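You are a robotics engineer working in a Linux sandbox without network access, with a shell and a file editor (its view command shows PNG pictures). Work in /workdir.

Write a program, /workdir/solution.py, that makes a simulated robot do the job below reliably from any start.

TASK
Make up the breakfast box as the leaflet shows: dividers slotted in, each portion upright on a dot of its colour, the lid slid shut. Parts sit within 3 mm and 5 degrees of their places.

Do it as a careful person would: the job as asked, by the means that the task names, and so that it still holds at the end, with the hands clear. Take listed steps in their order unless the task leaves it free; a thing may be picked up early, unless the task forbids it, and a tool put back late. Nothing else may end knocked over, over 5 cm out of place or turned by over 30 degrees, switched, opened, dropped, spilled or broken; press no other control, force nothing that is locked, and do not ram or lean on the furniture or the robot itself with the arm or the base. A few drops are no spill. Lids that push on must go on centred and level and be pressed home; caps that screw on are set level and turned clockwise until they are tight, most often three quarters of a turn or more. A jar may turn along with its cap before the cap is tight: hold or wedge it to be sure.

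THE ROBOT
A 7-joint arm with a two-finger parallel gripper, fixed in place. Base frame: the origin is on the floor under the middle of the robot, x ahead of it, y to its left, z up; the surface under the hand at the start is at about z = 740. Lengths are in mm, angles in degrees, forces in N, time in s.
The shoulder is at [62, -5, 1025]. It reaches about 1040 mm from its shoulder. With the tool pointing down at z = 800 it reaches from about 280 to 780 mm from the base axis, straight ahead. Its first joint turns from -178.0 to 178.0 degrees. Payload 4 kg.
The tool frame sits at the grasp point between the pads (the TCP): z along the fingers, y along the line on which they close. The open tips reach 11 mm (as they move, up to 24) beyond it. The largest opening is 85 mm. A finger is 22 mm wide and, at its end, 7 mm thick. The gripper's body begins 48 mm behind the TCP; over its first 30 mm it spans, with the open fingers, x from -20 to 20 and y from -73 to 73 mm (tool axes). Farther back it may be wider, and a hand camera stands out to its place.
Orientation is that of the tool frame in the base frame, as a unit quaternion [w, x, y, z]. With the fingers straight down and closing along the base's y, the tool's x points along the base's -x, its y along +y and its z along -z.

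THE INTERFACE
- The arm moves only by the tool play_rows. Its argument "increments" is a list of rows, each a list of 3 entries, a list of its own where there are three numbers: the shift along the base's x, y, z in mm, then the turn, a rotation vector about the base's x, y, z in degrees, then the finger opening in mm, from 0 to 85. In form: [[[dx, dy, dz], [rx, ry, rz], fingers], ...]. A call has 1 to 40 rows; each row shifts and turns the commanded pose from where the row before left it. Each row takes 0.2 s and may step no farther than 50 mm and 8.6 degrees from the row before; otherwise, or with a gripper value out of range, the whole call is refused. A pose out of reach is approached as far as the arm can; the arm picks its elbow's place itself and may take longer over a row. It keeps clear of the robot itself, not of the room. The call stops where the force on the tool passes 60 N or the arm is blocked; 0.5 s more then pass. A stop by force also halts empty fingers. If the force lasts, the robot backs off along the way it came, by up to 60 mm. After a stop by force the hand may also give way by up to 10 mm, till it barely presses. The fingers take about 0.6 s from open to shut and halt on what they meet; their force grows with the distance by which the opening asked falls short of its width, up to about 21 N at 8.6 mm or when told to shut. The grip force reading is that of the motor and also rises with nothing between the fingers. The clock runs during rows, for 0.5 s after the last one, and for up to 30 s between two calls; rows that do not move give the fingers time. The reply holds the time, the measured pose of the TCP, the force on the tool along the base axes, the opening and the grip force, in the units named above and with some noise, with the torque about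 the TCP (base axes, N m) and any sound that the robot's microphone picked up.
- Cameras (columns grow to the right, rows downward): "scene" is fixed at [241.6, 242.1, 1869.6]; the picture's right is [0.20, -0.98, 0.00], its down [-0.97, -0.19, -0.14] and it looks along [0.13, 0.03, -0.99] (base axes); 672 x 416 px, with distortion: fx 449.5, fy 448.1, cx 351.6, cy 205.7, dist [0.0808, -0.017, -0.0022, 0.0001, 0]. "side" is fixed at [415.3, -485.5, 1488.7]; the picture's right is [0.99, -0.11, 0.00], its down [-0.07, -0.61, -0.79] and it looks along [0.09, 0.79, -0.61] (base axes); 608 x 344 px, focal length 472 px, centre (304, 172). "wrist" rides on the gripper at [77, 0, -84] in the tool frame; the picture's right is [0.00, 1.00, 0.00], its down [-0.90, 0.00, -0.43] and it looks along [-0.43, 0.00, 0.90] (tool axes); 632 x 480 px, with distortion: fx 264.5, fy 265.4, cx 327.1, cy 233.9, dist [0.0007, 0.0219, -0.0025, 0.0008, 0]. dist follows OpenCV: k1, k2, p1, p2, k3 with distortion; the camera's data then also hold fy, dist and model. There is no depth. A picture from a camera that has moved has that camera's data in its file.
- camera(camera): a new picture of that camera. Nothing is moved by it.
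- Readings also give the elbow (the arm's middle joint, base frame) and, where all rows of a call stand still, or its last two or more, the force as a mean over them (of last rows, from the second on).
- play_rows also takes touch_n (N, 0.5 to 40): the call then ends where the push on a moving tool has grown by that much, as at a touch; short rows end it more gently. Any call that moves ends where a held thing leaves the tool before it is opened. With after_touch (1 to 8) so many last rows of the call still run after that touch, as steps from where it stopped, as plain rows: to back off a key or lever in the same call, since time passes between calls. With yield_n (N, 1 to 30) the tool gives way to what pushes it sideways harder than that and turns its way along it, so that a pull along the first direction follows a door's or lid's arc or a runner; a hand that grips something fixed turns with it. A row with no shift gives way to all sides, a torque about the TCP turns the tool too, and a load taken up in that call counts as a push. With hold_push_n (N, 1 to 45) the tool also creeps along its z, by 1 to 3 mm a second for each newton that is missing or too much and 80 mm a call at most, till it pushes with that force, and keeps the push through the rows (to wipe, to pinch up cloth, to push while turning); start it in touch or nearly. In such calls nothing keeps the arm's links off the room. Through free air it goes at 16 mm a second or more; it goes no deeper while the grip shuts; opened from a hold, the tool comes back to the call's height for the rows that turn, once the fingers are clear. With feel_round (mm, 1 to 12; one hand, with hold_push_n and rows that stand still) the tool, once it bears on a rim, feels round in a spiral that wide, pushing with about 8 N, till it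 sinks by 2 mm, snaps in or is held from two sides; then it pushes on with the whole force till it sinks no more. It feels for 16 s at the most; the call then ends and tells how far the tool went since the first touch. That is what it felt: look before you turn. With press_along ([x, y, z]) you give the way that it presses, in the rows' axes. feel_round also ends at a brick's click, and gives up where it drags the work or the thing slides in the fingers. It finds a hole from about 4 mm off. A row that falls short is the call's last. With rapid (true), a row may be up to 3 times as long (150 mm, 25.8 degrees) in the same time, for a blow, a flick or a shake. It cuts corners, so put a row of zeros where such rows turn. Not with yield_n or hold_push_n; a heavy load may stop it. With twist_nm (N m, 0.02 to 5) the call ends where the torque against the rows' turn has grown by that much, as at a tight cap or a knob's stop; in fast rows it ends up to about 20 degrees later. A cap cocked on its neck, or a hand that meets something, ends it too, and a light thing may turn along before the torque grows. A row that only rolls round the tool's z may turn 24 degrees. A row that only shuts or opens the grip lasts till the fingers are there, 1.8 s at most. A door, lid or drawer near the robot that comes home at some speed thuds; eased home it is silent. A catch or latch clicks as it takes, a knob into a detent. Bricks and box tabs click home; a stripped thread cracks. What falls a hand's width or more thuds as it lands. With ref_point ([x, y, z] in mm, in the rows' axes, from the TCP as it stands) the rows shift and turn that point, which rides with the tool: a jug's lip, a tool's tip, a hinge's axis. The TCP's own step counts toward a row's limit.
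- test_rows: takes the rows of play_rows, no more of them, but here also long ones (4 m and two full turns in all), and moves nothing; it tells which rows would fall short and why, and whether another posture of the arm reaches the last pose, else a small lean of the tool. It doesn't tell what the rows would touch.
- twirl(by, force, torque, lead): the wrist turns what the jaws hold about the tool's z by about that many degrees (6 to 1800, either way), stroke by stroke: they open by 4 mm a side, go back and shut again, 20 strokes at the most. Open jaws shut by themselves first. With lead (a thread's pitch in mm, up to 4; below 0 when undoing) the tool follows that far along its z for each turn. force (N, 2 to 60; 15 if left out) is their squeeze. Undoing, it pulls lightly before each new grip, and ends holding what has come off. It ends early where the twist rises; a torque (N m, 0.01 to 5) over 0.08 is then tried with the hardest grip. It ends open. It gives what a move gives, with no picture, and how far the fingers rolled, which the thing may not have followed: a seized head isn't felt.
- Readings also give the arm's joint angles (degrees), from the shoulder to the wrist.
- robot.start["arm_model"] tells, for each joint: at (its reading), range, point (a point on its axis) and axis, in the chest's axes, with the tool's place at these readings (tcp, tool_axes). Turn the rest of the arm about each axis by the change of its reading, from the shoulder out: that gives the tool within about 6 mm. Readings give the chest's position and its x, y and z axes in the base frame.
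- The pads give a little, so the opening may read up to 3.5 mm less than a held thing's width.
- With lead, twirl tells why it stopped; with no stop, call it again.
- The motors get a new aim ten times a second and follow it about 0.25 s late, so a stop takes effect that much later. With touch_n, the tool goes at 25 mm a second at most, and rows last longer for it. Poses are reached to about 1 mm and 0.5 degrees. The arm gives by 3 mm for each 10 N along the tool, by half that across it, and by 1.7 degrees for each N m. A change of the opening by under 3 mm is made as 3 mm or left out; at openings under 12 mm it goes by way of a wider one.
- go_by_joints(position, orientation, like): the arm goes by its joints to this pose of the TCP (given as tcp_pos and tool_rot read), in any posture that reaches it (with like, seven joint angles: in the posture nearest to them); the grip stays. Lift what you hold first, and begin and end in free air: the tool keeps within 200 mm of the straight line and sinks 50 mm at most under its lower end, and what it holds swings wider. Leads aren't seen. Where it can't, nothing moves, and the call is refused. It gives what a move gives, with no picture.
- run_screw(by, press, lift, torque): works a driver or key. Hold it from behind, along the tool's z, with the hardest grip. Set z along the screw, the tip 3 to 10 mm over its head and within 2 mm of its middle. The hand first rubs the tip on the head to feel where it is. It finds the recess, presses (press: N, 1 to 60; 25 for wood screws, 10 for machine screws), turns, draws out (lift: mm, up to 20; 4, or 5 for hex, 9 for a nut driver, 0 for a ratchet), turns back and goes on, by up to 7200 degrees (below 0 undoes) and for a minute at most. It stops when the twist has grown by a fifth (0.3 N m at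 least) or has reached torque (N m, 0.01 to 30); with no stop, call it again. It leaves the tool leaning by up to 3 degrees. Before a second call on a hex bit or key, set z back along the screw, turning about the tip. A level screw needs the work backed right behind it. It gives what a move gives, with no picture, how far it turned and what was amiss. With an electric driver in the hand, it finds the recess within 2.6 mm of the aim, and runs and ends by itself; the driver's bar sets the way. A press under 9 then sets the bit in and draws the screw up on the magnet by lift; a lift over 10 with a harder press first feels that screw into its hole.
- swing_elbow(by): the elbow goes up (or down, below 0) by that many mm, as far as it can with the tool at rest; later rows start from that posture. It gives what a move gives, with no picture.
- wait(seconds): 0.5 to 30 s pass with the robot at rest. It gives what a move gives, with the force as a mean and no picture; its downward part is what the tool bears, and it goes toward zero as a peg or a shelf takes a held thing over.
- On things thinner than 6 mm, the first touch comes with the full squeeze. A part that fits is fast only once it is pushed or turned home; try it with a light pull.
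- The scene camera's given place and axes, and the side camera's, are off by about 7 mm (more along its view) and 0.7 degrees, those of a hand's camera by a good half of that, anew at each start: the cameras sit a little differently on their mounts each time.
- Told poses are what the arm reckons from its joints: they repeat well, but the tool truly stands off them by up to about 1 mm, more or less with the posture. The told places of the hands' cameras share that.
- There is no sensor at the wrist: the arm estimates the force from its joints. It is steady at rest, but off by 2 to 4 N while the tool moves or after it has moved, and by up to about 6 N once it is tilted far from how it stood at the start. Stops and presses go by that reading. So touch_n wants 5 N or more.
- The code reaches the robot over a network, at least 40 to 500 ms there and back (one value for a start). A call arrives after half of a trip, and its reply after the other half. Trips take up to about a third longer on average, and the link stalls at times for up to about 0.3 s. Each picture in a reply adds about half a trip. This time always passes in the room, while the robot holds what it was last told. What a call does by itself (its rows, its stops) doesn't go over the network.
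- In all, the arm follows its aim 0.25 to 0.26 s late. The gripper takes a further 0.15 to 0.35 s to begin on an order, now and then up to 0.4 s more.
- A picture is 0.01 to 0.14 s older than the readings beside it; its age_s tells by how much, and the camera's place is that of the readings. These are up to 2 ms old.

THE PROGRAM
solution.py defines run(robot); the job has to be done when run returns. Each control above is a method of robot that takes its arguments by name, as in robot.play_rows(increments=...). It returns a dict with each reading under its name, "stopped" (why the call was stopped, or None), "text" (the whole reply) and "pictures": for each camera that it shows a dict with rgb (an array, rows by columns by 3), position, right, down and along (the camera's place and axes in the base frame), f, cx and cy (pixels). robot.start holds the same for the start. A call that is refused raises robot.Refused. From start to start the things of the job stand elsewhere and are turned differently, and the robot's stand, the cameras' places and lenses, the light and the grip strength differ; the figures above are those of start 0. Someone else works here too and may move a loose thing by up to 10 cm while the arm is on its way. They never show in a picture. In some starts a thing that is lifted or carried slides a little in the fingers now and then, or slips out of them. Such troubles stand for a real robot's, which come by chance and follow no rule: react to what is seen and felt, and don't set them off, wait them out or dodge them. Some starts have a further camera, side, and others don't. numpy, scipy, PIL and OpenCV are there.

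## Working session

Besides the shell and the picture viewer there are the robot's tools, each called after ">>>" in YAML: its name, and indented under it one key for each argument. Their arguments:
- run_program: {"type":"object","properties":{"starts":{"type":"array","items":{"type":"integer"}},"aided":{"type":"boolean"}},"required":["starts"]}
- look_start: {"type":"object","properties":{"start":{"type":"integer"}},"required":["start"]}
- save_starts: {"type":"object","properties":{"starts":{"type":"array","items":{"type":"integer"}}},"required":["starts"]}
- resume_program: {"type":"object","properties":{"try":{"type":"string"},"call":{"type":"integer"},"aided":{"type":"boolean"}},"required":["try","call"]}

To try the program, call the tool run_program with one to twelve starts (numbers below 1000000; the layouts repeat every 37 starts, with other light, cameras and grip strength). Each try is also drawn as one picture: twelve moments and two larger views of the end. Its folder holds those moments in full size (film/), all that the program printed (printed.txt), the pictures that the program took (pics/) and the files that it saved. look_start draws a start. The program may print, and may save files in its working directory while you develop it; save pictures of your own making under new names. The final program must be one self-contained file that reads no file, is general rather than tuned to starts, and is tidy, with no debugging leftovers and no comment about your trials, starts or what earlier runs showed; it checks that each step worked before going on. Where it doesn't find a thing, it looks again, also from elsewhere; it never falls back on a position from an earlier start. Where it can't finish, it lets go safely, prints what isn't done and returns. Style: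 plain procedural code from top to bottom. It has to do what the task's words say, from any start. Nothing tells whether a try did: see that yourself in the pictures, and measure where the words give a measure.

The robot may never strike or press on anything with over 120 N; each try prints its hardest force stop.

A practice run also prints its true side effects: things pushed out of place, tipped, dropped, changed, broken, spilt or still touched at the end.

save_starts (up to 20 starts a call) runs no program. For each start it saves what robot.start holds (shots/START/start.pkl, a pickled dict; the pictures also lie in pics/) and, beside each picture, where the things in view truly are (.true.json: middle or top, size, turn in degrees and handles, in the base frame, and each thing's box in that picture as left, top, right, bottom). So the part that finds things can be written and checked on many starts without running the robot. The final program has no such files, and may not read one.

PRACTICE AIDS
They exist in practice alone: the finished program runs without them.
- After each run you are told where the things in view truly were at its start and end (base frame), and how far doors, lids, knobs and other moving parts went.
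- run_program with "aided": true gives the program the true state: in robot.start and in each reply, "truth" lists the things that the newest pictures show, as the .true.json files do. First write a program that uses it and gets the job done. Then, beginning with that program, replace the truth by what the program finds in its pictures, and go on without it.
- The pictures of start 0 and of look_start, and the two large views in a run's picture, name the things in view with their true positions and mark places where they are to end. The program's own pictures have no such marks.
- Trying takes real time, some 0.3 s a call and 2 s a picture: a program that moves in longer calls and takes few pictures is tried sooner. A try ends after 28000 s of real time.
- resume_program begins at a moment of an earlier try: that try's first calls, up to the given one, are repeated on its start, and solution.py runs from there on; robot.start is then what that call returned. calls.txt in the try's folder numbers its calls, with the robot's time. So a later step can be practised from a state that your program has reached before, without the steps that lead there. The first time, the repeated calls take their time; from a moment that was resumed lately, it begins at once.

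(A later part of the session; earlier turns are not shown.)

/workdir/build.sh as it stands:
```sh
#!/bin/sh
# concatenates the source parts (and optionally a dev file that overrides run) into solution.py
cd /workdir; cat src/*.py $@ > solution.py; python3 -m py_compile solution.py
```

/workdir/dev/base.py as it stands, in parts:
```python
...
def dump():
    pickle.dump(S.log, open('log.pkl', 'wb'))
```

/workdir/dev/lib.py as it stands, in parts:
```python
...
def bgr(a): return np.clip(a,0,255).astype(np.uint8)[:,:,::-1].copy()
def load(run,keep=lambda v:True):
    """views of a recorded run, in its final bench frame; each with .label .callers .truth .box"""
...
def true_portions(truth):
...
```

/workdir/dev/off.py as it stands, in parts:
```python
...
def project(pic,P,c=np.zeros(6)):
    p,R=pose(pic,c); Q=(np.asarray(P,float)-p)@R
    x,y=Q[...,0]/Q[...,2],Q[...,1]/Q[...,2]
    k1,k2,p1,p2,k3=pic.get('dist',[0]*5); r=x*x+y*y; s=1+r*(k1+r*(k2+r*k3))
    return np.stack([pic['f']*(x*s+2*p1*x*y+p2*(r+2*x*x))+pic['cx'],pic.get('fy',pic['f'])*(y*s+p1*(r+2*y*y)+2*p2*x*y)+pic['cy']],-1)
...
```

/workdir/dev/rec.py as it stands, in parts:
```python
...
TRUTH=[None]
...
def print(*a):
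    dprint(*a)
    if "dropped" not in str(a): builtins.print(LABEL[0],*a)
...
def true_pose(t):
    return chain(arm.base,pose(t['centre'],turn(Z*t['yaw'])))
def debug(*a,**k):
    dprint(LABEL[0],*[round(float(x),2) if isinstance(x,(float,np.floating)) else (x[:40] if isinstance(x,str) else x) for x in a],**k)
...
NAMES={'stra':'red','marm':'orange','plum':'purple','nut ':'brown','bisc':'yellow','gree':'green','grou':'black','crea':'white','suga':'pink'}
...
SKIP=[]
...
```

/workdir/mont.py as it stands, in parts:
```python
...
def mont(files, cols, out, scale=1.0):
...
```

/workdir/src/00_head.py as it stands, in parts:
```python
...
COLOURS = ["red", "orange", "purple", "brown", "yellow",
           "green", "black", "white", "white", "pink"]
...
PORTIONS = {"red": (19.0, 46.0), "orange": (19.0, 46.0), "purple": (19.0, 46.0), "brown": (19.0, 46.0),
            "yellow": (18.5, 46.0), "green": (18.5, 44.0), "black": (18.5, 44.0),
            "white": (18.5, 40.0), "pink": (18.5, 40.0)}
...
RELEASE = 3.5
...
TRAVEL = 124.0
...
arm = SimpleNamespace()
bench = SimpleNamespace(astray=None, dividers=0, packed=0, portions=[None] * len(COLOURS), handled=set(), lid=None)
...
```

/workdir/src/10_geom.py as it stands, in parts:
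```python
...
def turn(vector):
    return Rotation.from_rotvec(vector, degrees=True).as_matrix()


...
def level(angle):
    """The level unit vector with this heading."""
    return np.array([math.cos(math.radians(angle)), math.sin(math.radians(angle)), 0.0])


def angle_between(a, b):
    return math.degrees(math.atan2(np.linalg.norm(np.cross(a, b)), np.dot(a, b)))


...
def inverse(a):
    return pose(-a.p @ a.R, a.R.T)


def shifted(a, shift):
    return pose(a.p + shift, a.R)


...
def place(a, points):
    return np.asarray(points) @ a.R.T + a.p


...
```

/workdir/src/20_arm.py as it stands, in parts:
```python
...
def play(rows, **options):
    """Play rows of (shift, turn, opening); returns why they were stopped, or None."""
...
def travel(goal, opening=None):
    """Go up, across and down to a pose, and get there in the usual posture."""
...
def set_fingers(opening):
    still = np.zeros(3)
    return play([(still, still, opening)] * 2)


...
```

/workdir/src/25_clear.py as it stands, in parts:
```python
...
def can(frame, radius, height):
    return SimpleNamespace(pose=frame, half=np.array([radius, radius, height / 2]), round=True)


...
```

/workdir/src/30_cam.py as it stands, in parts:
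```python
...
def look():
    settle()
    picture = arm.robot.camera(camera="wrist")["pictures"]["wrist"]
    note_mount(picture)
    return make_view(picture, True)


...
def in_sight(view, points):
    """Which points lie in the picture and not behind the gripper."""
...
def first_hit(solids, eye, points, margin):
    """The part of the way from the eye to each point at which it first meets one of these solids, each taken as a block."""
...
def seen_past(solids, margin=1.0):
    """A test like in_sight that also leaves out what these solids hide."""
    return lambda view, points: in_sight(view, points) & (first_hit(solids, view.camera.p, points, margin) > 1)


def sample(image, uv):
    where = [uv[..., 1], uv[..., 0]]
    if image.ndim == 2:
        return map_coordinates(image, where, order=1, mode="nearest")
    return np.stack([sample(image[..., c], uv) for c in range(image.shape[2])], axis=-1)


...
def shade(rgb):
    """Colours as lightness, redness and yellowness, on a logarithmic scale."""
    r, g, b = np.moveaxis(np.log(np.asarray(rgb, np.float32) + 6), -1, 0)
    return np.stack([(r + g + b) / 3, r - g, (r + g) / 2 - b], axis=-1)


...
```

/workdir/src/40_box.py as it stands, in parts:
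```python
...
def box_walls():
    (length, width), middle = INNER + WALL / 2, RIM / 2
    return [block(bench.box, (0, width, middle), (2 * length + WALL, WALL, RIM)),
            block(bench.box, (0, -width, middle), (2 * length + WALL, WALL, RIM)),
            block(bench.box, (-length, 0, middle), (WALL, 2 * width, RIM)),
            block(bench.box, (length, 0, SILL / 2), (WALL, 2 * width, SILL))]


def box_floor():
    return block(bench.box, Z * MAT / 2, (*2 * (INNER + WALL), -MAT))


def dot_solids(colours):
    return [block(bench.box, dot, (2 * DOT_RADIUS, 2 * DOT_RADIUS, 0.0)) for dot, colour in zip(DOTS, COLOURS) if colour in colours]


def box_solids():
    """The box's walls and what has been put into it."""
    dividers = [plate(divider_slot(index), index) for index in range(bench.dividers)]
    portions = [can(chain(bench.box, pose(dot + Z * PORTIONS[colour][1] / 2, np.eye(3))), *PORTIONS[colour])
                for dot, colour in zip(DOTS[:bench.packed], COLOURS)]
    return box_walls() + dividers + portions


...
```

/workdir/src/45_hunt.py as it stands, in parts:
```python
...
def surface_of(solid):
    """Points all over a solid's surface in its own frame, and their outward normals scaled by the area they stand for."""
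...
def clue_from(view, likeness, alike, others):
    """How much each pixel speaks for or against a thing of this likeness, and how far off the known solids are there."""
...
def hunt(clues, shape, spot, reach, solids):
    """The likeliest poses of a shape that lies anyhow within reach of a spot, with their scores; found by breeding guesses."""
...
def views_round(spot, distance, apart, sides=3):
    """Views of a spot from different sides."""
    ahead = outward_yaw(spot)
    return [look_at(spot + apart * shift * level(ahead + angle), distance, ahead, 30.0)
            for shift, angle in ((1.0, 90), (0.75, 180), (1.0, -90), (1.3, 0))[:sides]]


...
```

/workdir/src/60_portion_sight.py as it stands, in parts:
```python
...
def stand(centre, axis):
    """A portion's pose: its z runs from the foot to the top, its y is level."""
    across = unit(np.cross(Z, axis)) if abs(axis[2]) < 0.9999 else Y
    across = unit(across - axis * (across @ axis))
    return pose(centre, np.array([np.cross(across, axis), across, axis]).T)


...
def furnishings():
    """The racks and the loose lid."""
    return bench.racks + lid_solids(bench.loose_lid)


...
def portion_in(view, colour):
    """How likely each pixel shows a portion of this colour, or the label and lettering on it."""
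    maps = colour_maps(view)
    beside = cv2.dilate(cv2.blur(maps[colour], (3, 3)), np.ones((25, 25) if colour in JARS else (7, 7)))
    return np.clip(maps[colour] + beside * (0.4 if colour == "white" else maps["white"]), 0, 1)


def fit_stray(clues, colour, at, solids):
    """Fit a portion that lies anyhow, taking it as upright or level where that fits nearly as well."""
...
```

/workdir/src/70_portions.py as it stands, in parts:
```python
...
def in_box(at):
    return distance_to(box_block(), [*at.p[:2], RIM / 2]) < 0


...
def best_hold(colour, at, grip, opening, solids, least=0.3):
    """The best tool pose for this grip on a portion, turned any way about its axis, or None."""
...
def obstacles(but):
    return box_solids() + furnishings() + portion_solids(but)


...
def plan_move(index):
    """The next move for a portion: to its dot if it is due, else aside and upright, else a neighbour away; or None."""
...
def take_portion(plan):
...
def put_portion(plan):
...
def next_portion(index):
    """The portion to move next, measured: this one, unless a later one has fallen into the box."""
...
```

```bash
cd /workdir && cat dev/r4.py 2>/dev/null | head -30; cat > dev/pset.py <<'EOF'
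SKIP+=['shut_lid']
def pack(index):
    rng=np.random.default_rng(int(abs(arm.camera_error[0])*1e5)+index)
    try:
        for _ in range(4):
            plan=plan_move(next_portion(index))
            take_portion(plan)
            if not in_box(plan.target): put_portion(plan); continue
            put=best_hold(COLOURS[plan.index], plan.target, inverse(arm.held.pose), plan.width + RELEASE, obstacles(plan.index), -2.0)
            goal=shifted(put.tool,Z*(TRAVEL+8-put.tool.p[2])+[rng.uniform(-25,25),rng.uniform(-22,22),0])
            way=level(rng.uniform(135,190))
            travel(shifted(goal,-way*110)); arm.held=None; w=plan.width+8
            play([(way*40,0*Z,w if n>=2 else arm.opening) for n in range(5)]); set_fingers(85.0)
            look()
            P=min((true_pose(t).p for t in TRUTH[0] if NAMES.get(t['name'][:4])==COLOURS[index]),key=lambda p:np.linalg.norm(p-plan.target.p),default=plan.target.p)
            stray_views(P+rng.normal(0,4,3))
            c=[(true_pose(t).p,t['tilt']) for t in TRUTH[0] if NAMES.get(t['name'][:4])==COLOURS[index]]
            debug('landed',*min(c,key=lambda a:np.linalg.norm(a[0]-P)))
            bench.packed+=1; bench.portions[index]=None
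            return
    except Trouble:
        bench.portions[index]=None; raise
def stray_views(P): return views_round(P,176.0,90.0,4)
EOF
./build.sh dev/rec.py dev/pset.py
```

```text
SKIP+=['slot_divider','shut_lid']
def pack(index):
    if index: return
    find_top(0,inspect(0)); plan=plan_move(0); take_portion(plan); put_portion(plan); free_hand()
    for kind,h in (('side',7),('side',9),('side',11),('end',13),('end',15),('end',16.5),('side',13)):
        try:
            survey(); inspect(0); at=bench.portions[0]; at.p[2]=MAT+19
            w=46 if kind=='end' else 2*math.sqrt(361-h*h)
            tools=[pose(at.p+Z*(h+tip_reach(w)),tool_down(heading(at.R[:,2])+y+(90 if kind=='end' else 0))) for y in (0,180)]
            tool=max(tools,key=reach_margin); travel(shifted(tool,Z*50),opening=w+8); move(tool,step=5.0); settle()
            set_fingers(w-10); ws=[arm.width]; z0=arm.at.p[2]-tool.p[2]
            def tr(): look(); return [(true_pose(t).p-arm.at.p,t['tilt']) for t in TRUTH[0] if t['name'][:4]=='stra']
            a=tr(); move(shifted(tool,Z*20),step=6.0); ws.append(arm.width); b=tr()
            move(shifted(tool,Z*20+X*40),shifted(tool,Z*20-X*40),shifted(tool,Z*20)); note(arm.robot.wait(seconds=8)); ws.append(arm.width); c=tr()
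            builtins.print(kind,h,round(w,1),round(z0,1),ws,a,b,c)
            lower(shifted(tool,-Z),15,6.0); set_fingers(w+10); free_hand()
        except Trouble as t: builtins.print(kind,h,t); free_hand()
```

>>> run_program:
  starts: [56,6,51,95,105]
  aided: true

```text
start 56: the program ran to its end; ended at 1256 s after 690 calls; force stops 0; side effects: none; picture: runs/048_start56/film.png
truly, at the start (base frame, mm): long divider middle [406.0, 420.0, 770.0], turned -45.0 degrees; short divider middle [175.0, 688.0, 770.0], turned 45.0 degrees; short divider middle [204.0, 658.0, 770.0], turned 45.0 degrees; short divider middle [234.0, 629.0, 770.0], turned 45.0 degrees; short divider middle [264.0, 599.0, 770.0], turned 45.0 degrees; strawberry jam jar middle [683.0, 102.0, 772.0], turned -134.0 degrees; marmalade jar middle [830.0, 223.0, 772.0], turned 23.0 degrees; plum jam jar middle [786.0, 113.0, 759.0], turned 41.0 degrees; nut spread jar middle [499.0, 181.0, 772.0], turned -45.0 degrees; biscuit roll middle [665.0, 346.0, 772.0], turned -45.0 degrees; green tea tin middle [554.0, 133.0, 771.0], turned 120.0 degrees; ground coffee tin middle [815.0, 81.0, 762.0], turned -21.0 degrees; creamer tub middle [622.0, 266.0, 769.0], turned 170.0 degrees; creamer tub middle [612.0, 39.0, 769.0], turned 35.0 degrees; sugar drum middle [743.0, 264.0, 769.0], turned 10.0 degrees; sliding lid middle [339.0, 353.0, 760.0], turned -45.0 degrees
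truly, at the end (base frame, mm): long divider middle [477.0, 491.0, 772.0], turned -45.0 degrees; short divider middle [544.0, 423.0, 772.0], turned 45.0 degrees; short divider middle [499.0, 468.0, 772.0], turned 45.0 degrees; short divider middle [454.0, 513.0, 772.0], turned 45.0 degrees; short divider middle [409.0, 559.0, 772.0], turned 45.0 degrees; strawberry jam jar middle [403.0, 601.0, 778.0], turned 171.0 degrees; marmalade jar middle [463.0, 560.0, 783.0], turned 79.0 degrees; plum jam jar middle [457.0, 525.0, 812.0], turned -102.0 degrees; nut spread jar middle [537.0, 474.0, 774.0], turned 140.0 degrees; biscuit roll middle [584.0, 426.0, 778.0], turned -126.0 degrees; green tea tin middle [375.0, 564.0, 773.0], turned 45.0 degrees; ground coffee tin middle [359.0, 555.0, 809.0], turned 165.0 degrees; creamer tub middle [403.0, 524.0, 774.0], turned 135.0 degrees; creamer tub middle [501.0, 510.0, 774.0], turned 135.0 degrees; sugar drum middle [546.0, 370.0, 774.0], turned -126.0 degrees; sliding lid middle [339.0, 353.0, 760.0], turned -45.0 degrees
p2 Trouble: the purple portion was missed
shut The breakfast box is made up.

start 6: the program ran to its end; ended at 1192 s after 688 calls; force stops 0; side effects: none; picture: runs/048_start6/film.png
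truly, at the start (base frame, mm): long divider middle [441.0, 455.0, 770.0], turned -45.0 degrees; short divider middle [210.0, 723.0, 770.0], turned 45.0 degrees; short divider middle [240.0, 694.0, 770.0], turned 45.0 degrees; short divider middle [270.0, 664.0, 770.0], turned 45.0 degrees; short divider middle [299.0, 634.0, 770.0], turned 45.0 degrees; strawberry jam jar middle [645.0, 216.0, 772.0], turned -45.0 degrees; marmalade jar middle [689.0, 73.0, 772.0], turned 11.0 degrees; plum jam jar middle [786.0, 106.0, 759.0], turned -131.0 degrees; nut spread jar middle [564.0, 184.0, 772.0], turned -169.0 degrees; biscuit roll middle [706.0, 183.0, 772.0], turned -37.0 degrees; green tea tin middle [875.0, 198.0, 762.0], turned -42.0 degrees; ground coffee tin middle [762.0, 237.0, 771.0], turned -16.0 degrees; creamer tub middle [635.0, 120.0, 769.0], turned -122.0 degrees; creamer tub middle [682.0, 328.0, 769.0], turned -54.0 degrees; sugar drum middle [597.0, 254.0, 769.0], turned -24.0 degrees; sliding lid middle [375.0, 389.0, 760.0], turned -45.0 degrees
truly, at the end (base frame, mm): long divider middle [512.0, 526.0, 772.0], turned -46.0 degrees; short divider middle [579.0, 457.0, 772.0], turned 45.0 degrees; short divider middle [534.0, 503.0, 772.0], turned 45.0 degrees; short divider middle [490.0, 548.0, 772.0], turned 45.0 degrees; short divider middle [445.0, 594.0, 772.0], turned 45.0 degrees; strawberry jam jar middle [446.0, 643.0, 778.0], turned 147.0 degrees; marmalade jar middle [444.0, 545.0, 774.0], turned -162.0 degrees; plum jam jar middle [497.0, 602.0, 774.0], turned -136.0 degrees; nut spread jar middle [571.0, 510.0, 778.0], turned 118.0 degrees; biscuit roll middle [629.0, 447.0, 773.0], turned 139.0 degrees; green tea tin middle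 [395.0, 587.0, 781.0], turned 69.0 degrees; ground coffee tin middle [443.0, 582.0, 807.0], turned 82.0 degrees; creamer tub middle [488.0, 493.0, 773.0], turned 39.0 degrees; creamer tub middle [534.0, 454.0, 773.0], turned -170.0 degrees; sugar drum middle [581.0, 404.0, 774.0], turned 44.0 degrees; sliding lid middle [375.0, 389.0, 760.0], turned -45.0 degrees
shut The breakfast box is made up.

start 51: the program ran to its end; ended at 1132 s after 693 calls; force stops 0; side effects: none; picture: runs/048_start51/film.png
truly, at the start (base frame, mm): long divider middle [300.0, 385.0, 770.0], turned -45.0 degrees; short divider middle [69.0, 653.0, 770.0], turned 45.0 degrees; short divider middle [98.0, 623.0, 770.0], turned 45.0 degrees; short divider middle [128.0, 593.0, 770.0], turned 45.0 degrees; short divider middle [158.0, 564.0, 770.0], turned 45.0 degrees; strawberry jam jar middle [716.0, 97.0, 759.0], turned -139.0 degrees; marmalade jar middle [615.0, -7.0, 759.0], turned 45.0 degrees; plum jam jar middle [571.0, 223.0, 772.0], turned 51.0 degrees; nut spread jar middle [457.0, 110.0, 772.0], turned 105.0 degrees; biscuit roll middle [639.0, 90.0, 772.0], turned -69.0 degrees; green tea tin middle [708.0, 218.0, 771.0], turned 27.0 degrees; ground coffee tin middle [644.0, 286.0, 771.0], turned 113.0 degrees; creamer tub middle [522.0, 75.0, 769.0], turned 0.0 degrees; creamer tub middle [497.0, 233.0, 769.0], turned 122.0 degrees; sugar drum middle [511.0, 158.0, 769.0], turned -102.0 degrees; sliding lid middle [233.0, 318.0, 760.0], turned -45.0 degrees
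truly, at the end (base frame, mm): long divider middle [370.0, 455.0, 772.0], turned -45.0 degrees; short divider middle [438.0, 386.0, 772.0], turned 45.0 degrees; short divider middle [392.0, 432.0, 772.0], turned 45.0 degrees; short divider middle [348.0, 477.0, 772.0], turned 45.0 degrees; short divider middle [302.0, 523.0, 772.0], turned 45.0 degrees; strawberry jam jar middle [245.0, 637.0, 768.0], turned 45.0 degrees; marmalade jar middle [351.0, 523.0, 778.0], turned 153.0 degrees; plum jam jar middle [443.0, 421.0, 774.0], turned 135.0 degrees; nut spread jar middle [428.0, 444.0, 800.0], turned -45.0 degrees; biscuit roll middle [492.0, 391.0, 778.0], turned 95.0 degrees; green tea tin middle [259.0, 536.0, 777.0], turned 165.0 degrees; ground coffee tin middle [299.0, 489.0, 777.0], turned -111.0 degrees; creamer tub middle [327.0, 470.0, 807.0], turned 89.0 degrees; creamer tub middle [399.0, 396.0, 774.0], turned -135.0 degrees; sugar drum middle [440.0, 355.0, 775.0], turned -54.0 degrees; sliding lid middle [233.0, 318.0, 760.0], turned -45.0 degrees
shut The breakfast box is made up.

start 95: the program ran to its end; ended at 1124 s after 533 calls; force stops 0; side effects: none; picture: runs/048_start95/film.png
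truly, at the start (base frame, mm): long divider middle [300.0, 455.0, 770.0], turned -45.0 degrees; short divider middle [69.0, 723.0, 770.0], turned 45.0 degrees; short divider middle [98.0, 694.0, 770.0], turned 45.0 degrees; short divider middle [128.0, 664.0, 770.0], turned 45.0 degrees; short divider middle [158.0, 634.0, 770.0], turned 45.0 degrees; strawberry jam jar middle [608.0, 206.0, 772.0], turned 165.0 degrees; marmalade jar middle [676.0, 235.0, 772.0], turned -128.0 degrees; plum jam jar middle [470.0, 94.0, 772.0], turned 143.0 degrees; nut spread jar middle [558.0, 375.0, 772.0], turned 45.0 degrees; biscuit roll middle [653.0, 144.0, 767.0], turned 70.0 degrees; green tea tin middle [545.0, 165.0, 771.0], turned 125.0 degrees; ground coffee tin middle [448.0, 192.0, 771.0], turned -84.0 degrees; creamer tub middle [559.0, 301.0, 769.0], turned -143.0 degrees; creamer tub middle [769.0, 207.0, 760.0], turned 152.0 degrees; sugar drum middle [564.0, 24.0, 760.0], turned -57.0 degrees; sliding lid middle [233.0, 389.0, 760.0], turned -45.0 degrees
truly, at the end (base frame, mm): long divider middle [370.0, 526.0, 772.0], turned -45.0 degrees; short divider middle [438.0, 458.0, 772.0], turned 45.0 degrees; short divider middle [392.0, 504.0, 772.0], turned 45.0 degrees; short divider middle [347.0, 549.0, 772.0], turned 45.0 degrees; short divider middle [302.0, 594.0, 772.0], turned 45.0 degrees; strawberry jam jar middle [311.0, 638.0, 774.0], turned -136.0 degrees; marmalade jar middle [357.0, 599.0, 774.0], turned 48.0 degrees; plum jam jar middle [303.0, 541.0, 774.0], turned 129.0 degrees; nut spread jar middle [445.0, 500.0, 778.0], turned -97.0 degrees; biscuit roll middle [485.0, 458.0, 774.0], turned -130.0 degrees; green tea tin middle [270.0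, 598.0, 773.0], turned -135.0 degrees; ground coffee tin middle [243.0, 591.0, 802.0], turned 48.0 degrees; creamer tub middle [390.0, 468.0, 773.0], turned -138.0 degrees; creamer tub middle [347.0, 516.0, 774.0], turned -45.0 degrees; sugar drum middle [446.0, 411.0, 774.0], turned 51.0 degrees; sliding lid middle [233.0, 389.0, 760.0], turned -45.0 degrees
shut The breakfast box is made up.

start 105: the program ran to its end; ended at 1241 s after 752 calls; force stops 0; side effects: none; picture: runs/048_start105/film.png
truly, at the start (base frame, mm): long divider middle [371.0, 314.0, 770.0], turned -45.0 degrees; short divider middle [139.0, 582.0, 770.0], turned 45.0 degrees; short divider middle [169.0, 552.0, 770.0], turned 45.0 degrees; short divider middle [199.0, 523.0, 770.0], turned 45.0 degrees; short divider middle [229.0, 493.0, 770.0], turned 45.0 degrees; strawberry jam jar middle [710.0, 31.0, 772.0], turned 65.0 degrees; marmalade jar middle [848.0, 85.0, 759.0], turned 47.0 degrees; plum jam jar middle [586.0, 114.0, 772.0], turned -159.0 degrees; nut spread jar middle [552.0, -10.0, 772.0], turned -117.0 degrees; biscuit roll middle [690.0, -32.0, 767.0], turned -133.0 degrees; green tea tin middle [790.0, 34.0, 758.0], turned -136.0 degrees; ground coffee tin middle [588.0, -59.0, 771.0], turned 134.0 degrees; creamer tub middle [631.0, 52.0, 769.0], turned -22.0 degrees; creamer tub middle [595.0, 196.0, 769.0], turned 35.0 degrees; sugar drum middle [519.0, 130.0, 769.0], turned -45.0 degrees; sliding lid middle [304.0, 247.0, 760.0], turned -45.0 degrees
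truly, at the end (base frame, mm): long divider middle [446.0, 386.0, 772.0], turned -54.0 degrees; short divider middle [503.0, 309.0, 772.0], turned 36.0 degrees; short divider middle [464.0, 360.0, 772.0], turned 36.0 degrees; short divider middle [426.0, 413.0, 772.0], turned 36.0 degrees; short divider middle [389.0, 463.0, 772.0], turned 36.0 degrees; strawberry jam jar middle [398.0, 496.0, 774.0], turned 128.0 degrees; marmalade jar middle [435.0, 460.0, 774.0], turned 111.0 degrees; plum jam jar middle [462.0, 413.0, 774.0], turned -54.0 degrees; nut spread jar middle [501.0, 358.0, 774.0], turned -54.0 degrees; biscuit roll middle [474.0, 385.0, 803.0], turned 171.0 degrees; green tea tin middle [342.0, 480.0, 777.0], turned 51.0 degrees; ground coffee tin middle [366.0, 455.0, 807.0], turned 116.0 degrees; creamer tub middle [417.0, 368.0, 774.0], turned 36.0 degrees; creamer tub middle [449.0, 321.0, 775.0], turned 109.0 degrees; sugar drum middle [480.0, 312.0, 807.0], turned -2.0 degrees; sliding lid middle [304.0, 247.0, 760.0], turned -45.0 degrees
shut The breakfast box is made up.
```

```bash
cd /workdir && grep -v "^s[0-4] \(hover\|check\|levelled\)" runs/048_start105/debug.txt | cut -c1-150 | head -60; grep "p2" runs/048_start56/debug.txt | cut -c1-170
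```

```text
s3 held divide 0.65 [-2.9 -0.8  0.1] [-0.  -0.  -0.1] true-seen [ 2.7  0.1 13.7]
   STOP s3 255.7 play_rows stopped in row 12: the force on the tool changed by as much  [ 32. -14.  63.]
   STOP s3 271.4 play_rows stopped in row 11: the force on the tool changed by as much  [-159.   16.  111.]
s3 lag 273.1 [  0.1  -0.3 -11.8] [ 0.3  0.2 -0. ] [-0.6 -4.6 19. ]
p0 landed [-110.6   48.7   18.6] 90
p1 top [1.] -5.76
p1 at [498.9  76.5   4. ] err [ 0.  -0.7  0.4] tilt 90.0 90
p1 set [-0.9 -0.1 -0.2] [0.2 0.9 1.1]
p1 top [1.] -5.94
p1 at [346.9  -2.2  13. ] err [-0.  -0.9  0.4] tilt 90.0 90
p1 top [1.] -5.51
p1 at [ 280.1 -186.5   13. ] err [-0.4 -1.2  0.4] tilt 90.0 90
p1 top [1.  1.  0.4] 0.0
p1 landed [-51.2  47.3  18.6] 90
p2 landed [-5.2 36.7 18.6] 90
p3 landed [99.4 19.8 52.6] 90
p4 at [ 470.3 -117.7   11.9] err [ 0.3 -0.4  0.3] tilt 14.55 16
p4 landed [23.1 25.4 47.6] 136
p5 top [1.] -2.28
p5 at [493.8  -0.5   3.5] err [-0.2 -0.6  0.9] tilt 90.0 90
p5 top [1.] -2.85
p5 at [341.3  -2.6  12.5] err [ 0.1 -1.2  0.9] tilt 90.0 90
p5 top [1. 1. 1.] 0.0
p5 landed [-138.2   -1.5   21.6] 0
p6 landed [-103.5   -2.2   51.6] 91
p7 landed [-34.2 -23.4  53.6] 0
p8 top [1. 1. 1.] 0.0
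p8 landed [ 49.9 -38.2  19.6] 0
p9 landed [ 78.2 -22.7  51.6] 44
The breakfast box is made up.
box [1.4 5.4 0. ] -8.6 stra 11.4,-5.1 TILT 90; marm -1.7,3.3 TILT 90; plum -11.8,-2.9 TILT 90; nut  -8.4,-4.2 TILT 90; bisc 17.8,-9.9 TILT 135; gree -
box at [ 1.9  5.1 -0.3] -8.8 cpu 140
p2 top [-0.6] -6.69
p2 at [486.9 -46.8   4. ] err [ 0.8 -0.1  0.2] tilt 90.0 90
p2 set [ 0.7  0.5 -0.1] [-0.4  0.4 -1. ]
p2 top [1.] -5.41
p2 at [ 360.2 -101.6   13. ] err [ 0.7 -0.2  0.2] tilt 90.0 90
p2 hover 0.5 0.58 [ 0.2  0.4 -0. ] room 6.33 tilt 45.0
p2 top [] -5.56
p2 at [ 370.3 -177.4   13. ] err [ 0.1 -0.4  0.2] tilt 90.0 90
p2 top [1.] -5.53
p2 at [372.  -66.1  13. ] err [-0.2 -0.   0.2] tilt 90.0 90
p2 hover 0.55 0.57 [-0.3  0.5 -0. ] room 6.22 tilt 50.0
p2 top [1. 1. 1.] 0.0
p2 landed [-38.   11.1  56.8] 0
```

```bash
cd /workdir && cat > dev/t60.py <<'EOF'
exec(open('/workdir/dev/lib.py').read())
def cases():
    for run in ('048_start56','048_start6','048_start51','048_start95','048_start105'):
        A=[v for v in load(run,lambda v:'stray_views' in v.callers) if 'stray_views' in v.callers]
        for k in range(0,len(A),4):
            V=A[k:k+4]; i=V[0].packed; col=COLOURS[i]
            T=true_portions(V[-1].truth); aim=np.mean([v.camera.p+176*v.camera.R@turn(X*12.0)@Z for v in V],0)
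            me=min((t for t in T if t[0]==col),key=lambda t:np.linalg.norm(t[1]-aim))
            bench.box=V[0].box; bench.packed=0; bench.dividers=5; bench.portions=[None]*10
            oth=[can(stand(t[1],t[2]),*PORTIONS[t[0]]) for t in T if t is not me and abs(t[1][0])<200]
            yield run,i,col,V,me,oth
def setup(col,V,oth):
    wooden=box_solids()[4:9]+furnishings()[3:]
    alike=dot_solids([col])+oth+bench.racks+wooden; others=box_walls()+[box_floor(),furnishings()[2]]
    return [clue_from(v,portion_in(v,col),alike,others) for v in V],alike+others
if __name__=='__main__' and len(sys.argv)>1:
    ims=[]
    for n,(run,i,col,V,me,oth) in enumerate(cases()):
        if n not in eval(sys.argv[1]): continue
        a=[];b=[]
        for v in V:
            u,w=np.int32(project(v,me[1])); u=min(max(u,60),570); w=min(max(w,60),420)
            a.append(bgr(v.rgb[w-60:w+60,u-60:u+60])); b.append(bgr(np.dstack([portion_in(v,col)[w-60:w+60,u-60:u+60]*255]*3)))
        ims+=a+b; print(n,run,col,me[1],me[5])
    mont(ims,8,'/workdir/v/a.png',1.4)
EOF
python3 dev/t60.py "range(10,20)"
```

```text
10 048_start6 red [-130.36   37.46   22.43] 0
11 048_start6 orange [-62.64 -34.83  18.43] 90
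12 048_start6 purple [-64.6   33.77  18.43] 90
13 048_start6 brown [52.06 31.38 22.43] 0
14 048_start6 yellow [137.62  27.64  17.43] 90
15 048_start6 green [-126.99  -36.8    25.43] 120
16 048_start6 black [-89.45  -7.89  51.43] 90
17 048_start6 white [  5.23 -39.23  17.43] 90
18 048_start6 white [ 65.35 -34.42  17.43] 90
19 048_start6 pink [133.93 -36.7   18.43] 90
```

View /workdir/v/a.png

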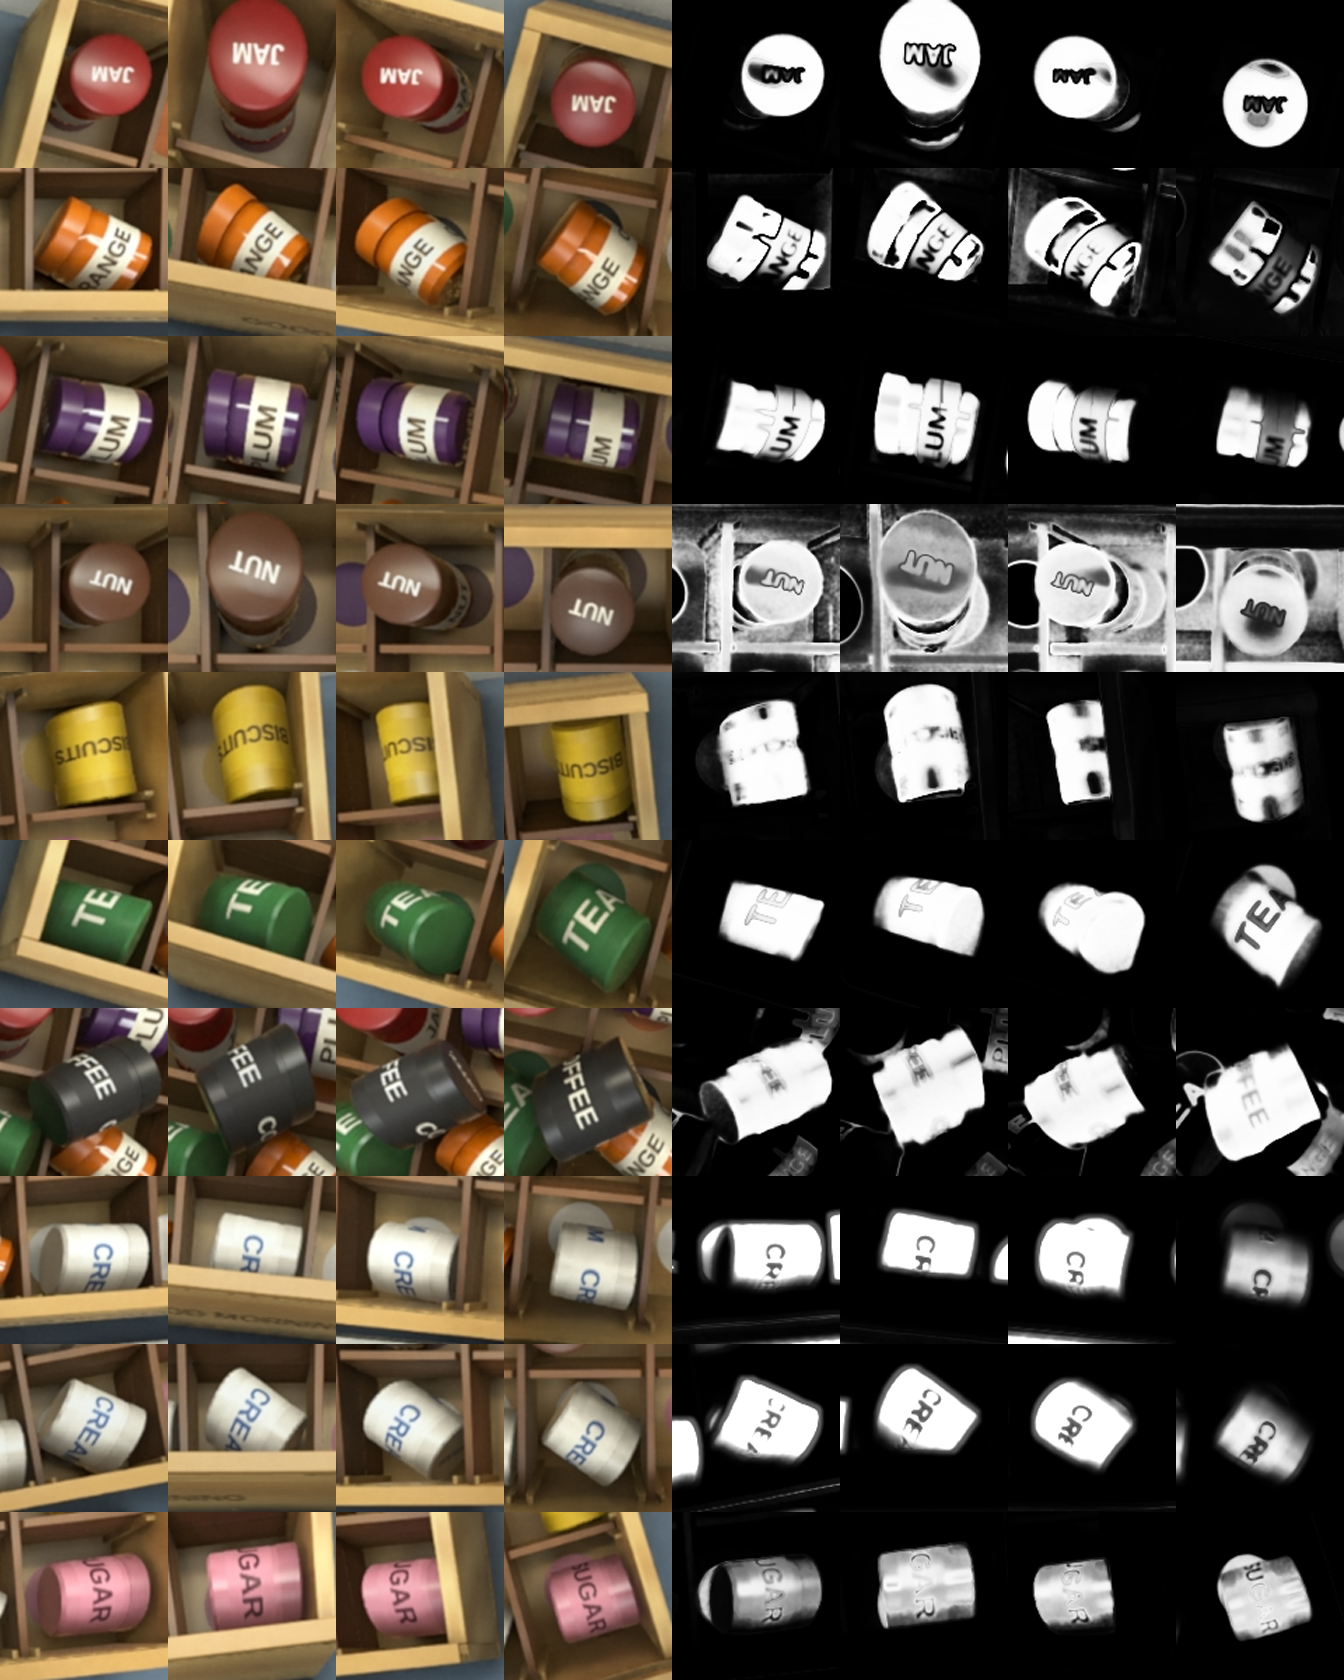

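```bash
cd /workdir && cat > dev/t61.py <<'EOF'
import time
__name__='x'; exec(open('/workdir/dev/t60.py').read())
H=pickle.load(open('/tmp/hunts.pkl','rb')) if os.path.exists('/tmp/hunts.pkl') and 'new' not in sys.argv else {}
good=0
for n,(run,i,col,V,me,oth) in enumerate(cases()):
    clues,solids=setup(col,V,oth); shape=can(bench.box,*PORTIONS[col])
    if n not in H: H[n]=hunt(clues,shape,me[1]+[8,-6,0],63.0,solids)
    if not H[n]: print(n,col,'no hunt'); continue
    s,h=H[n][0]; t0=time.time()
    at,share=fit_stray(clues,col,h,solids)
    tilt=angle_between(at.R[:,2],Z); e=at.p-me[1]-Z*0.6
    ok=np.linalg.norm(e)<2 and min(abs(tilt-me[5]),abs(180-tilt-me[5]))<6; good+=ok
    if not ok or share<0.55 or s<0.25: print(n,'ok ' if ok else 'BAD',col,me[1].round(),me[5],'hunt %.2f'%s,(h.p-me[1]).round(),'fit',e.round(1),round(tilt),'share %.2f'%share,'t %.1f'%(time.time()-t0))
print(good)
pickle.dump(H,open('/tmp/hunts.pkl','wb'))
EOF
time python3 dev/t61.py new
```

```text
0 ok  red [-130.   26.   23.] 0 hunt 0.10 [ 0. -4.  2.] fit [-0.3  0.2 -0.5] 0 share 0.74 t 2.0
1 BAD orange [-61.  38.  29.] 154 hunt 0.04 [  5.   3. -17.] fit [  4.    3.9 -18.6] 180 share 0.51 t 2.0
2 BAD purple [-38.  11.  57.] 0 hunt -0.04 [-16.  17. -57.] fit [-21.1  15.9 -58.3] 90 share 0.47 t 2.0
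3 BAD brown [55. 32. 19.] 90 hunt -0.00 [ -8.  16. -11.] fit [ -9.3  15.8 -12. ] 90 share 0.48 t 2.0
4 ok  yellow [122.  31.  23.] 0 hunt 0.06 [-4. -2.  3.] fit [-0.4 -0.2 -0.3] 0 share 0.80 t 2.0
5 BAD green [-124.  -25.   19.] 90 hunt 0.16 [4. 2. 2.] fit [3.7 0.8 3.1] 27 share 0.46 t 2.1
6 BAD black [-128.  -37.   54.] 24 hunt 0.13 [ 0. -9. -1.] fit [-0.2 -6.3 -2. ] 180 share 0.50 t 2.2
7 BAD white [-75. -28.  19.] 90 hunt 0.39 [-3.  5. -2.] fit [-1.8  5.5 -4.5] 90 share 0.46 t 2.2
9 BAD pink [135. -35.  19.] 90 hunt -0.06 [  7.  -2. -10.] fit [  7.1  -0.7 -12.7] 0 share 0.51 t 2.1
10 BAD red [-130.   37.   22.] 0 hunt 0.10 [1. 9. 0.] fit [2.1 8.  1.3] 28 share 0.43 t 1.9
12 BAD purple [-65.  34.  18.] 90 hunt 0.32 [  1.   2. -12.] fit [  1.1   3.  -12.9] 90 share 0.44 t 2.2
13 BAD brown [52. 31. 22.] 0 hunt 0.11 [ 5. -2.  1.] fit [ 1.7 -0.9  1.4] 180 share 0.75 t 2.1
14 ok  yellow [138.  28.  17.] 90 hunt 0.24 [2. 0. 1.] fit [ 1.2 -0.9 -0.3] 90 share 0.71 t 2.1
15 ok  green [-127.  -37.   25.] 120 hunt 0.17 [ 2.  1. -5.] fit [ 1.9 -0.3  0. ] 118 share 0.64 t 2.1
16 BAD black [-89.  -8.  51.] 90 hunt 0.03 [ -3.  -4. -16.] fit [ -2.   -1.3 -18.9] 180 share 0.36 t 2.2
17 BAD white [  5. -39.  17.] 90 hunt 0.07 [ 5. -5.  7.] fit [ 2.2 -3.5  1.4] 90 share 0.49 t 2.1
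18 ok  white [ 65. -34.  17.] 90 hunt 0.06 [ 3. -2.  4.] fit [ 1.2 -0.5 -0.4] 90 share 0.74 t 2.1
19 BAD pink [134. -37.  18.] 90 hunt 0.01 [ 5. -2. -7.] fit [  7.1  -0.3 -12.6] 180 share 0.46 t 2.1
21 BAD orange [-62.  35.  23.] 0 hunt 0.11 [1. 7. 3.] fit [1.1 6.  3.5] 156 share 0.44 t 2.0
22 BAD purple [73. 28. 19.] 90 hunt 0.28 [ 3. -1. -3.] fit [ 0.7 -2.6 -0.6] 90 share 0.73 t 2.2
23 BAD brown [48. 33. 45.] 90 hunt 0.02 [  5.  20. -39.] fit [  6.   20.1 -39.1] 0 share 0.40 t 2.0
24 ok  yellow [131.  41.  23.] 0 hunt 0.13 [5. 5. 3.] fit [ 1.2 -0.1 -0.3] 0 share 0.83 t 2.1
25 ok  green [-136.  -21.   22.] 0 hunt 0.13 [-4.  2.  4.] fit [0.6 0.7 0. ] 0 share 0.70 t 2.1
26 ok  black [-75. -26.  22.] 0 hunt 0.01 [-2.  5.  3.] fit [0.2 0.8 0.3] 0 share 0.57 t 2.2
27 BAD white [-42. -20.  52.] 22 hunt 0.08 [ 1.  0. -8.] fit [ 1.1  3.6 -9.7] 172 share 0.44 t 2.1
28 BAD white [ 62. -21.  19.] 90 hunt 0.14 [-4.  2. -0.] fit [-1.5  1.3  1.7] 163 share 0.50 t 2.0
29 BAD pink [120. -21.  20.] 0 hunt 0.01 [-5.  3.  4.] fit [-1.5  0.4  3.4] 0 share 0.38 t 2.0
30 BAD red [-121.   38.   19.] 90 hunt -0.02 [ 7.  6. -6.] fit [ 5.   6.4 -5.7] 180 share 0.51 t 2.0
31 BAD orange [-60.  30.  19.] 90 hunt -0.01 [-62.   8.  -0.] fit [-58.5   6.6   1.6] 180 share 0.51 t 0.9
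33 BAD brown [71. 35. 23.] 0 hunt 0.08 [-1.  6. -1.] fit [0.6 3.8 2.5] 164 share 0.58 t 2.0
34 ok  yellow [129.  34.  19.] 90 hunt 0.21 [-1.  0. -0.] fit [-0.6  0.2 -1.6] 90 share 0.76 t 1.9
35 BAD green [-123.  -24.   19.] 90 hunt 0.16 [ 1.  5. -4.] fit [-1.2  6.6 -7.4] 162 share 0.48 t 2.1
37 BAD white [ -9. -23.  19.] 90 hunt 0.10 [-5.  4.  1.] fit [-3.   2.   0.5] 180 share 0.50 t 2.0
38 BAD white [ 54. -24.  19.] 90 hunt 0.06 [-7.  6. -8.] fit [-8.8  5.6 -6.6] 90 share 0.54 t 2.1
39 BAD pink [135. -27.  19.] 90 hunt 0.00 [  4.  24. -19.] fit [  3.4  24.4 -21.1] 90 share 0.51 t 2.1
40 ok  red [-111.   49.   19.] 90 hunt -0.00 [ 4. -1. -2.] fit [ 0.6 -0.1 -0.7] 90 share 0.70 t 2.0
41 BAD orange [-51.  47.  19.] 90 hunt 0.01 [ 14.  18. -10.] fit [12.7 15.4 -7.6] 180 share 0.38 t 1.9
42 BAD purple [-5. 37. 19.] 90 hunt 0.09 [-5.  0. -8.] fit [-3.1 -0.5 -5.5] 90 share 0.51 t 2.0
43 BAD brown [99. 20. 53.] 90 hunt 0.18 [ 2. -5. -3.] fit [ 2.9 -4.8 -1.7] 90 share 0.32 t 2.0
44 ok  yellow [23. 25. 48.] 136 hunt 0.18 [-0. -0. -3.] fit [-0.5 -0.5 -1.6] 140 share 0.80 t 2.1
45 ok  green [-138.   -2.   22.] 0 hunt 0.20 [-1.  5.  5.] fit [-0.3  1.2  0.4] 4 share 0.61 t 2.0
46 BAD black [-104.   -2.   52.] 91 hunt 0.12 [ -2.   2. -13.] fit [ -0.5   0.4 -13. ] 0 share 0.39 t 2.1
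47 ok  white [-34. -23.  54.] 0 hunt 0.23 [5. 0. 4.] fit [ 0.7 -0.3  0. ] 180 share 0.91 t 2.0
48 ok  white [ 50. -38.  20.] 0 hunt 0.14 [-3. -1.  3.] fit [ 1.  -0.3 -0.3] 180 share 0.82 t 2.0
49 BAD pink [ 78. -23.  52.] 44 hunt -0.02 [-45.  36. -50.] fit [-47.   36.5 -50.5] 90 share 0.20 t 1.4
19
real	4m19.202s
user	5m17.793s
sys	0m4.077s
```

```bash
cd /workdir && cat > dev/t62.py <<'EOF'
__name__='x'; exec(open('/workdir/dev/t60.py').read())
# chroma of true portion pixels vs box pixels
W=330; ims={c:np.full((W,W*2,3),255,np.uint8) for c in PORTIONS}
rng=np.random.default_rng(0); D={}
for n,(run,i,col,V,me,oth) in enumerate(cases()):
    if me[5] not in (0,90,180): continue
    at=stand(me[1],me[2]); s=can(at,PORTIONS[col][0]-3,PORTIONS[col][1]-6)
    clues,solids=setup(col,V,oth)
    for c in clues:
        v=c.view; t=shade(cv2.GaussianBlur(v.rgb,(0,0),0.8)*arm.gain); t[...,0]-=np.median(t[:260,:,0])
        P,N=surface_of(s); P=place(at,P); ok=((N@at.R.T*(v.camera.p-P)).sum(1)>0)&seen_past(solids[1:],2.0)(v,P)
        fg=sample(t,project(v,P[ok]))
        B=np.vstack([place(b.pose,rng.uniform(-1,1,(150,3))*b.half) for b in box_walls()+[box_floor()]]); B=B[in_sight(v,B)&(first_hit(dot_solids(COLOURS)+oth+box_solids()[4:9]+[can(at,*PORTIONS[col])],v.camera.p,B,5.0)>1.5)]
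        D.setdefault(col,[]).append(fg); D.setdefault('bg',[]).append(sample(t,project(v,B)))
D={k:np.vstack(v) for k,v in D.items()}; pickle.dump(D,open('/tmp/tones.pkl','wb'))
for c,im in ims.items():
    for k,colr in(('bg',(170,170,170)),(c,(0,0,220))):
        for l,r,y in D[k][::(3 if k=='bg' else 1)]:
            cv2.circle(im,(int(80+y*120),int(220-r*130)),0,colr); cv2.circle(im,(int(W+80+y*120),int(90-l*90)),0,colr)
    cv2.line(im,(80,0),(80,W),(0,0,0));cv2.line(im,(0,220),(W,220),(0,0,0));cv2.line(im,(W+80,0),(W+80,W),(0,0,0));cv2.line(im,(W,90),(2*W,90),(0,0,0));cv2.line(im,(200,215),(200,225),(0,0,0))
    cv2.putText(im,c,(5,15),0,0.5,(0,0,0))
mont(list(ims.values()),3,'/workdir/v/a.png',0.75)
EOF
python3 dev/t62.py; grep -n "def dot_solids" -A6 src/*.py; grep -n "def box_floor" -A4 src/*.py
```

```text
src/40_box.py:34:def dot_solids(colours):
src/40_box.py-35-    return [block(bench.box, dot, (2 * DOT_RADIUS, 2 * DOT_RADIUS, 0.0)) for dot, colour in zip(DOTS, COLOURS) if colour in colours]
src/40_box.py-36-
src/40_box.py-37-
src/40_box.py-38-def box_solids():
src/40_box.py-39-    """The box's walls and what has been put into it."""
src/40_box.py-40-    dividers = [plate(divider_slot(index), index) for index in range(bench.dividers)]
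src/40_box.py:30:def box_floor():
src/40_box.py-31-    return block(bench.box, Z * MAT / 2, (*2 * (INNER + WALL), -MAT))
src/40_box.py-32-
src/40_box.py-33-
src/40_box.py-34-def dot_solids(colours):
```

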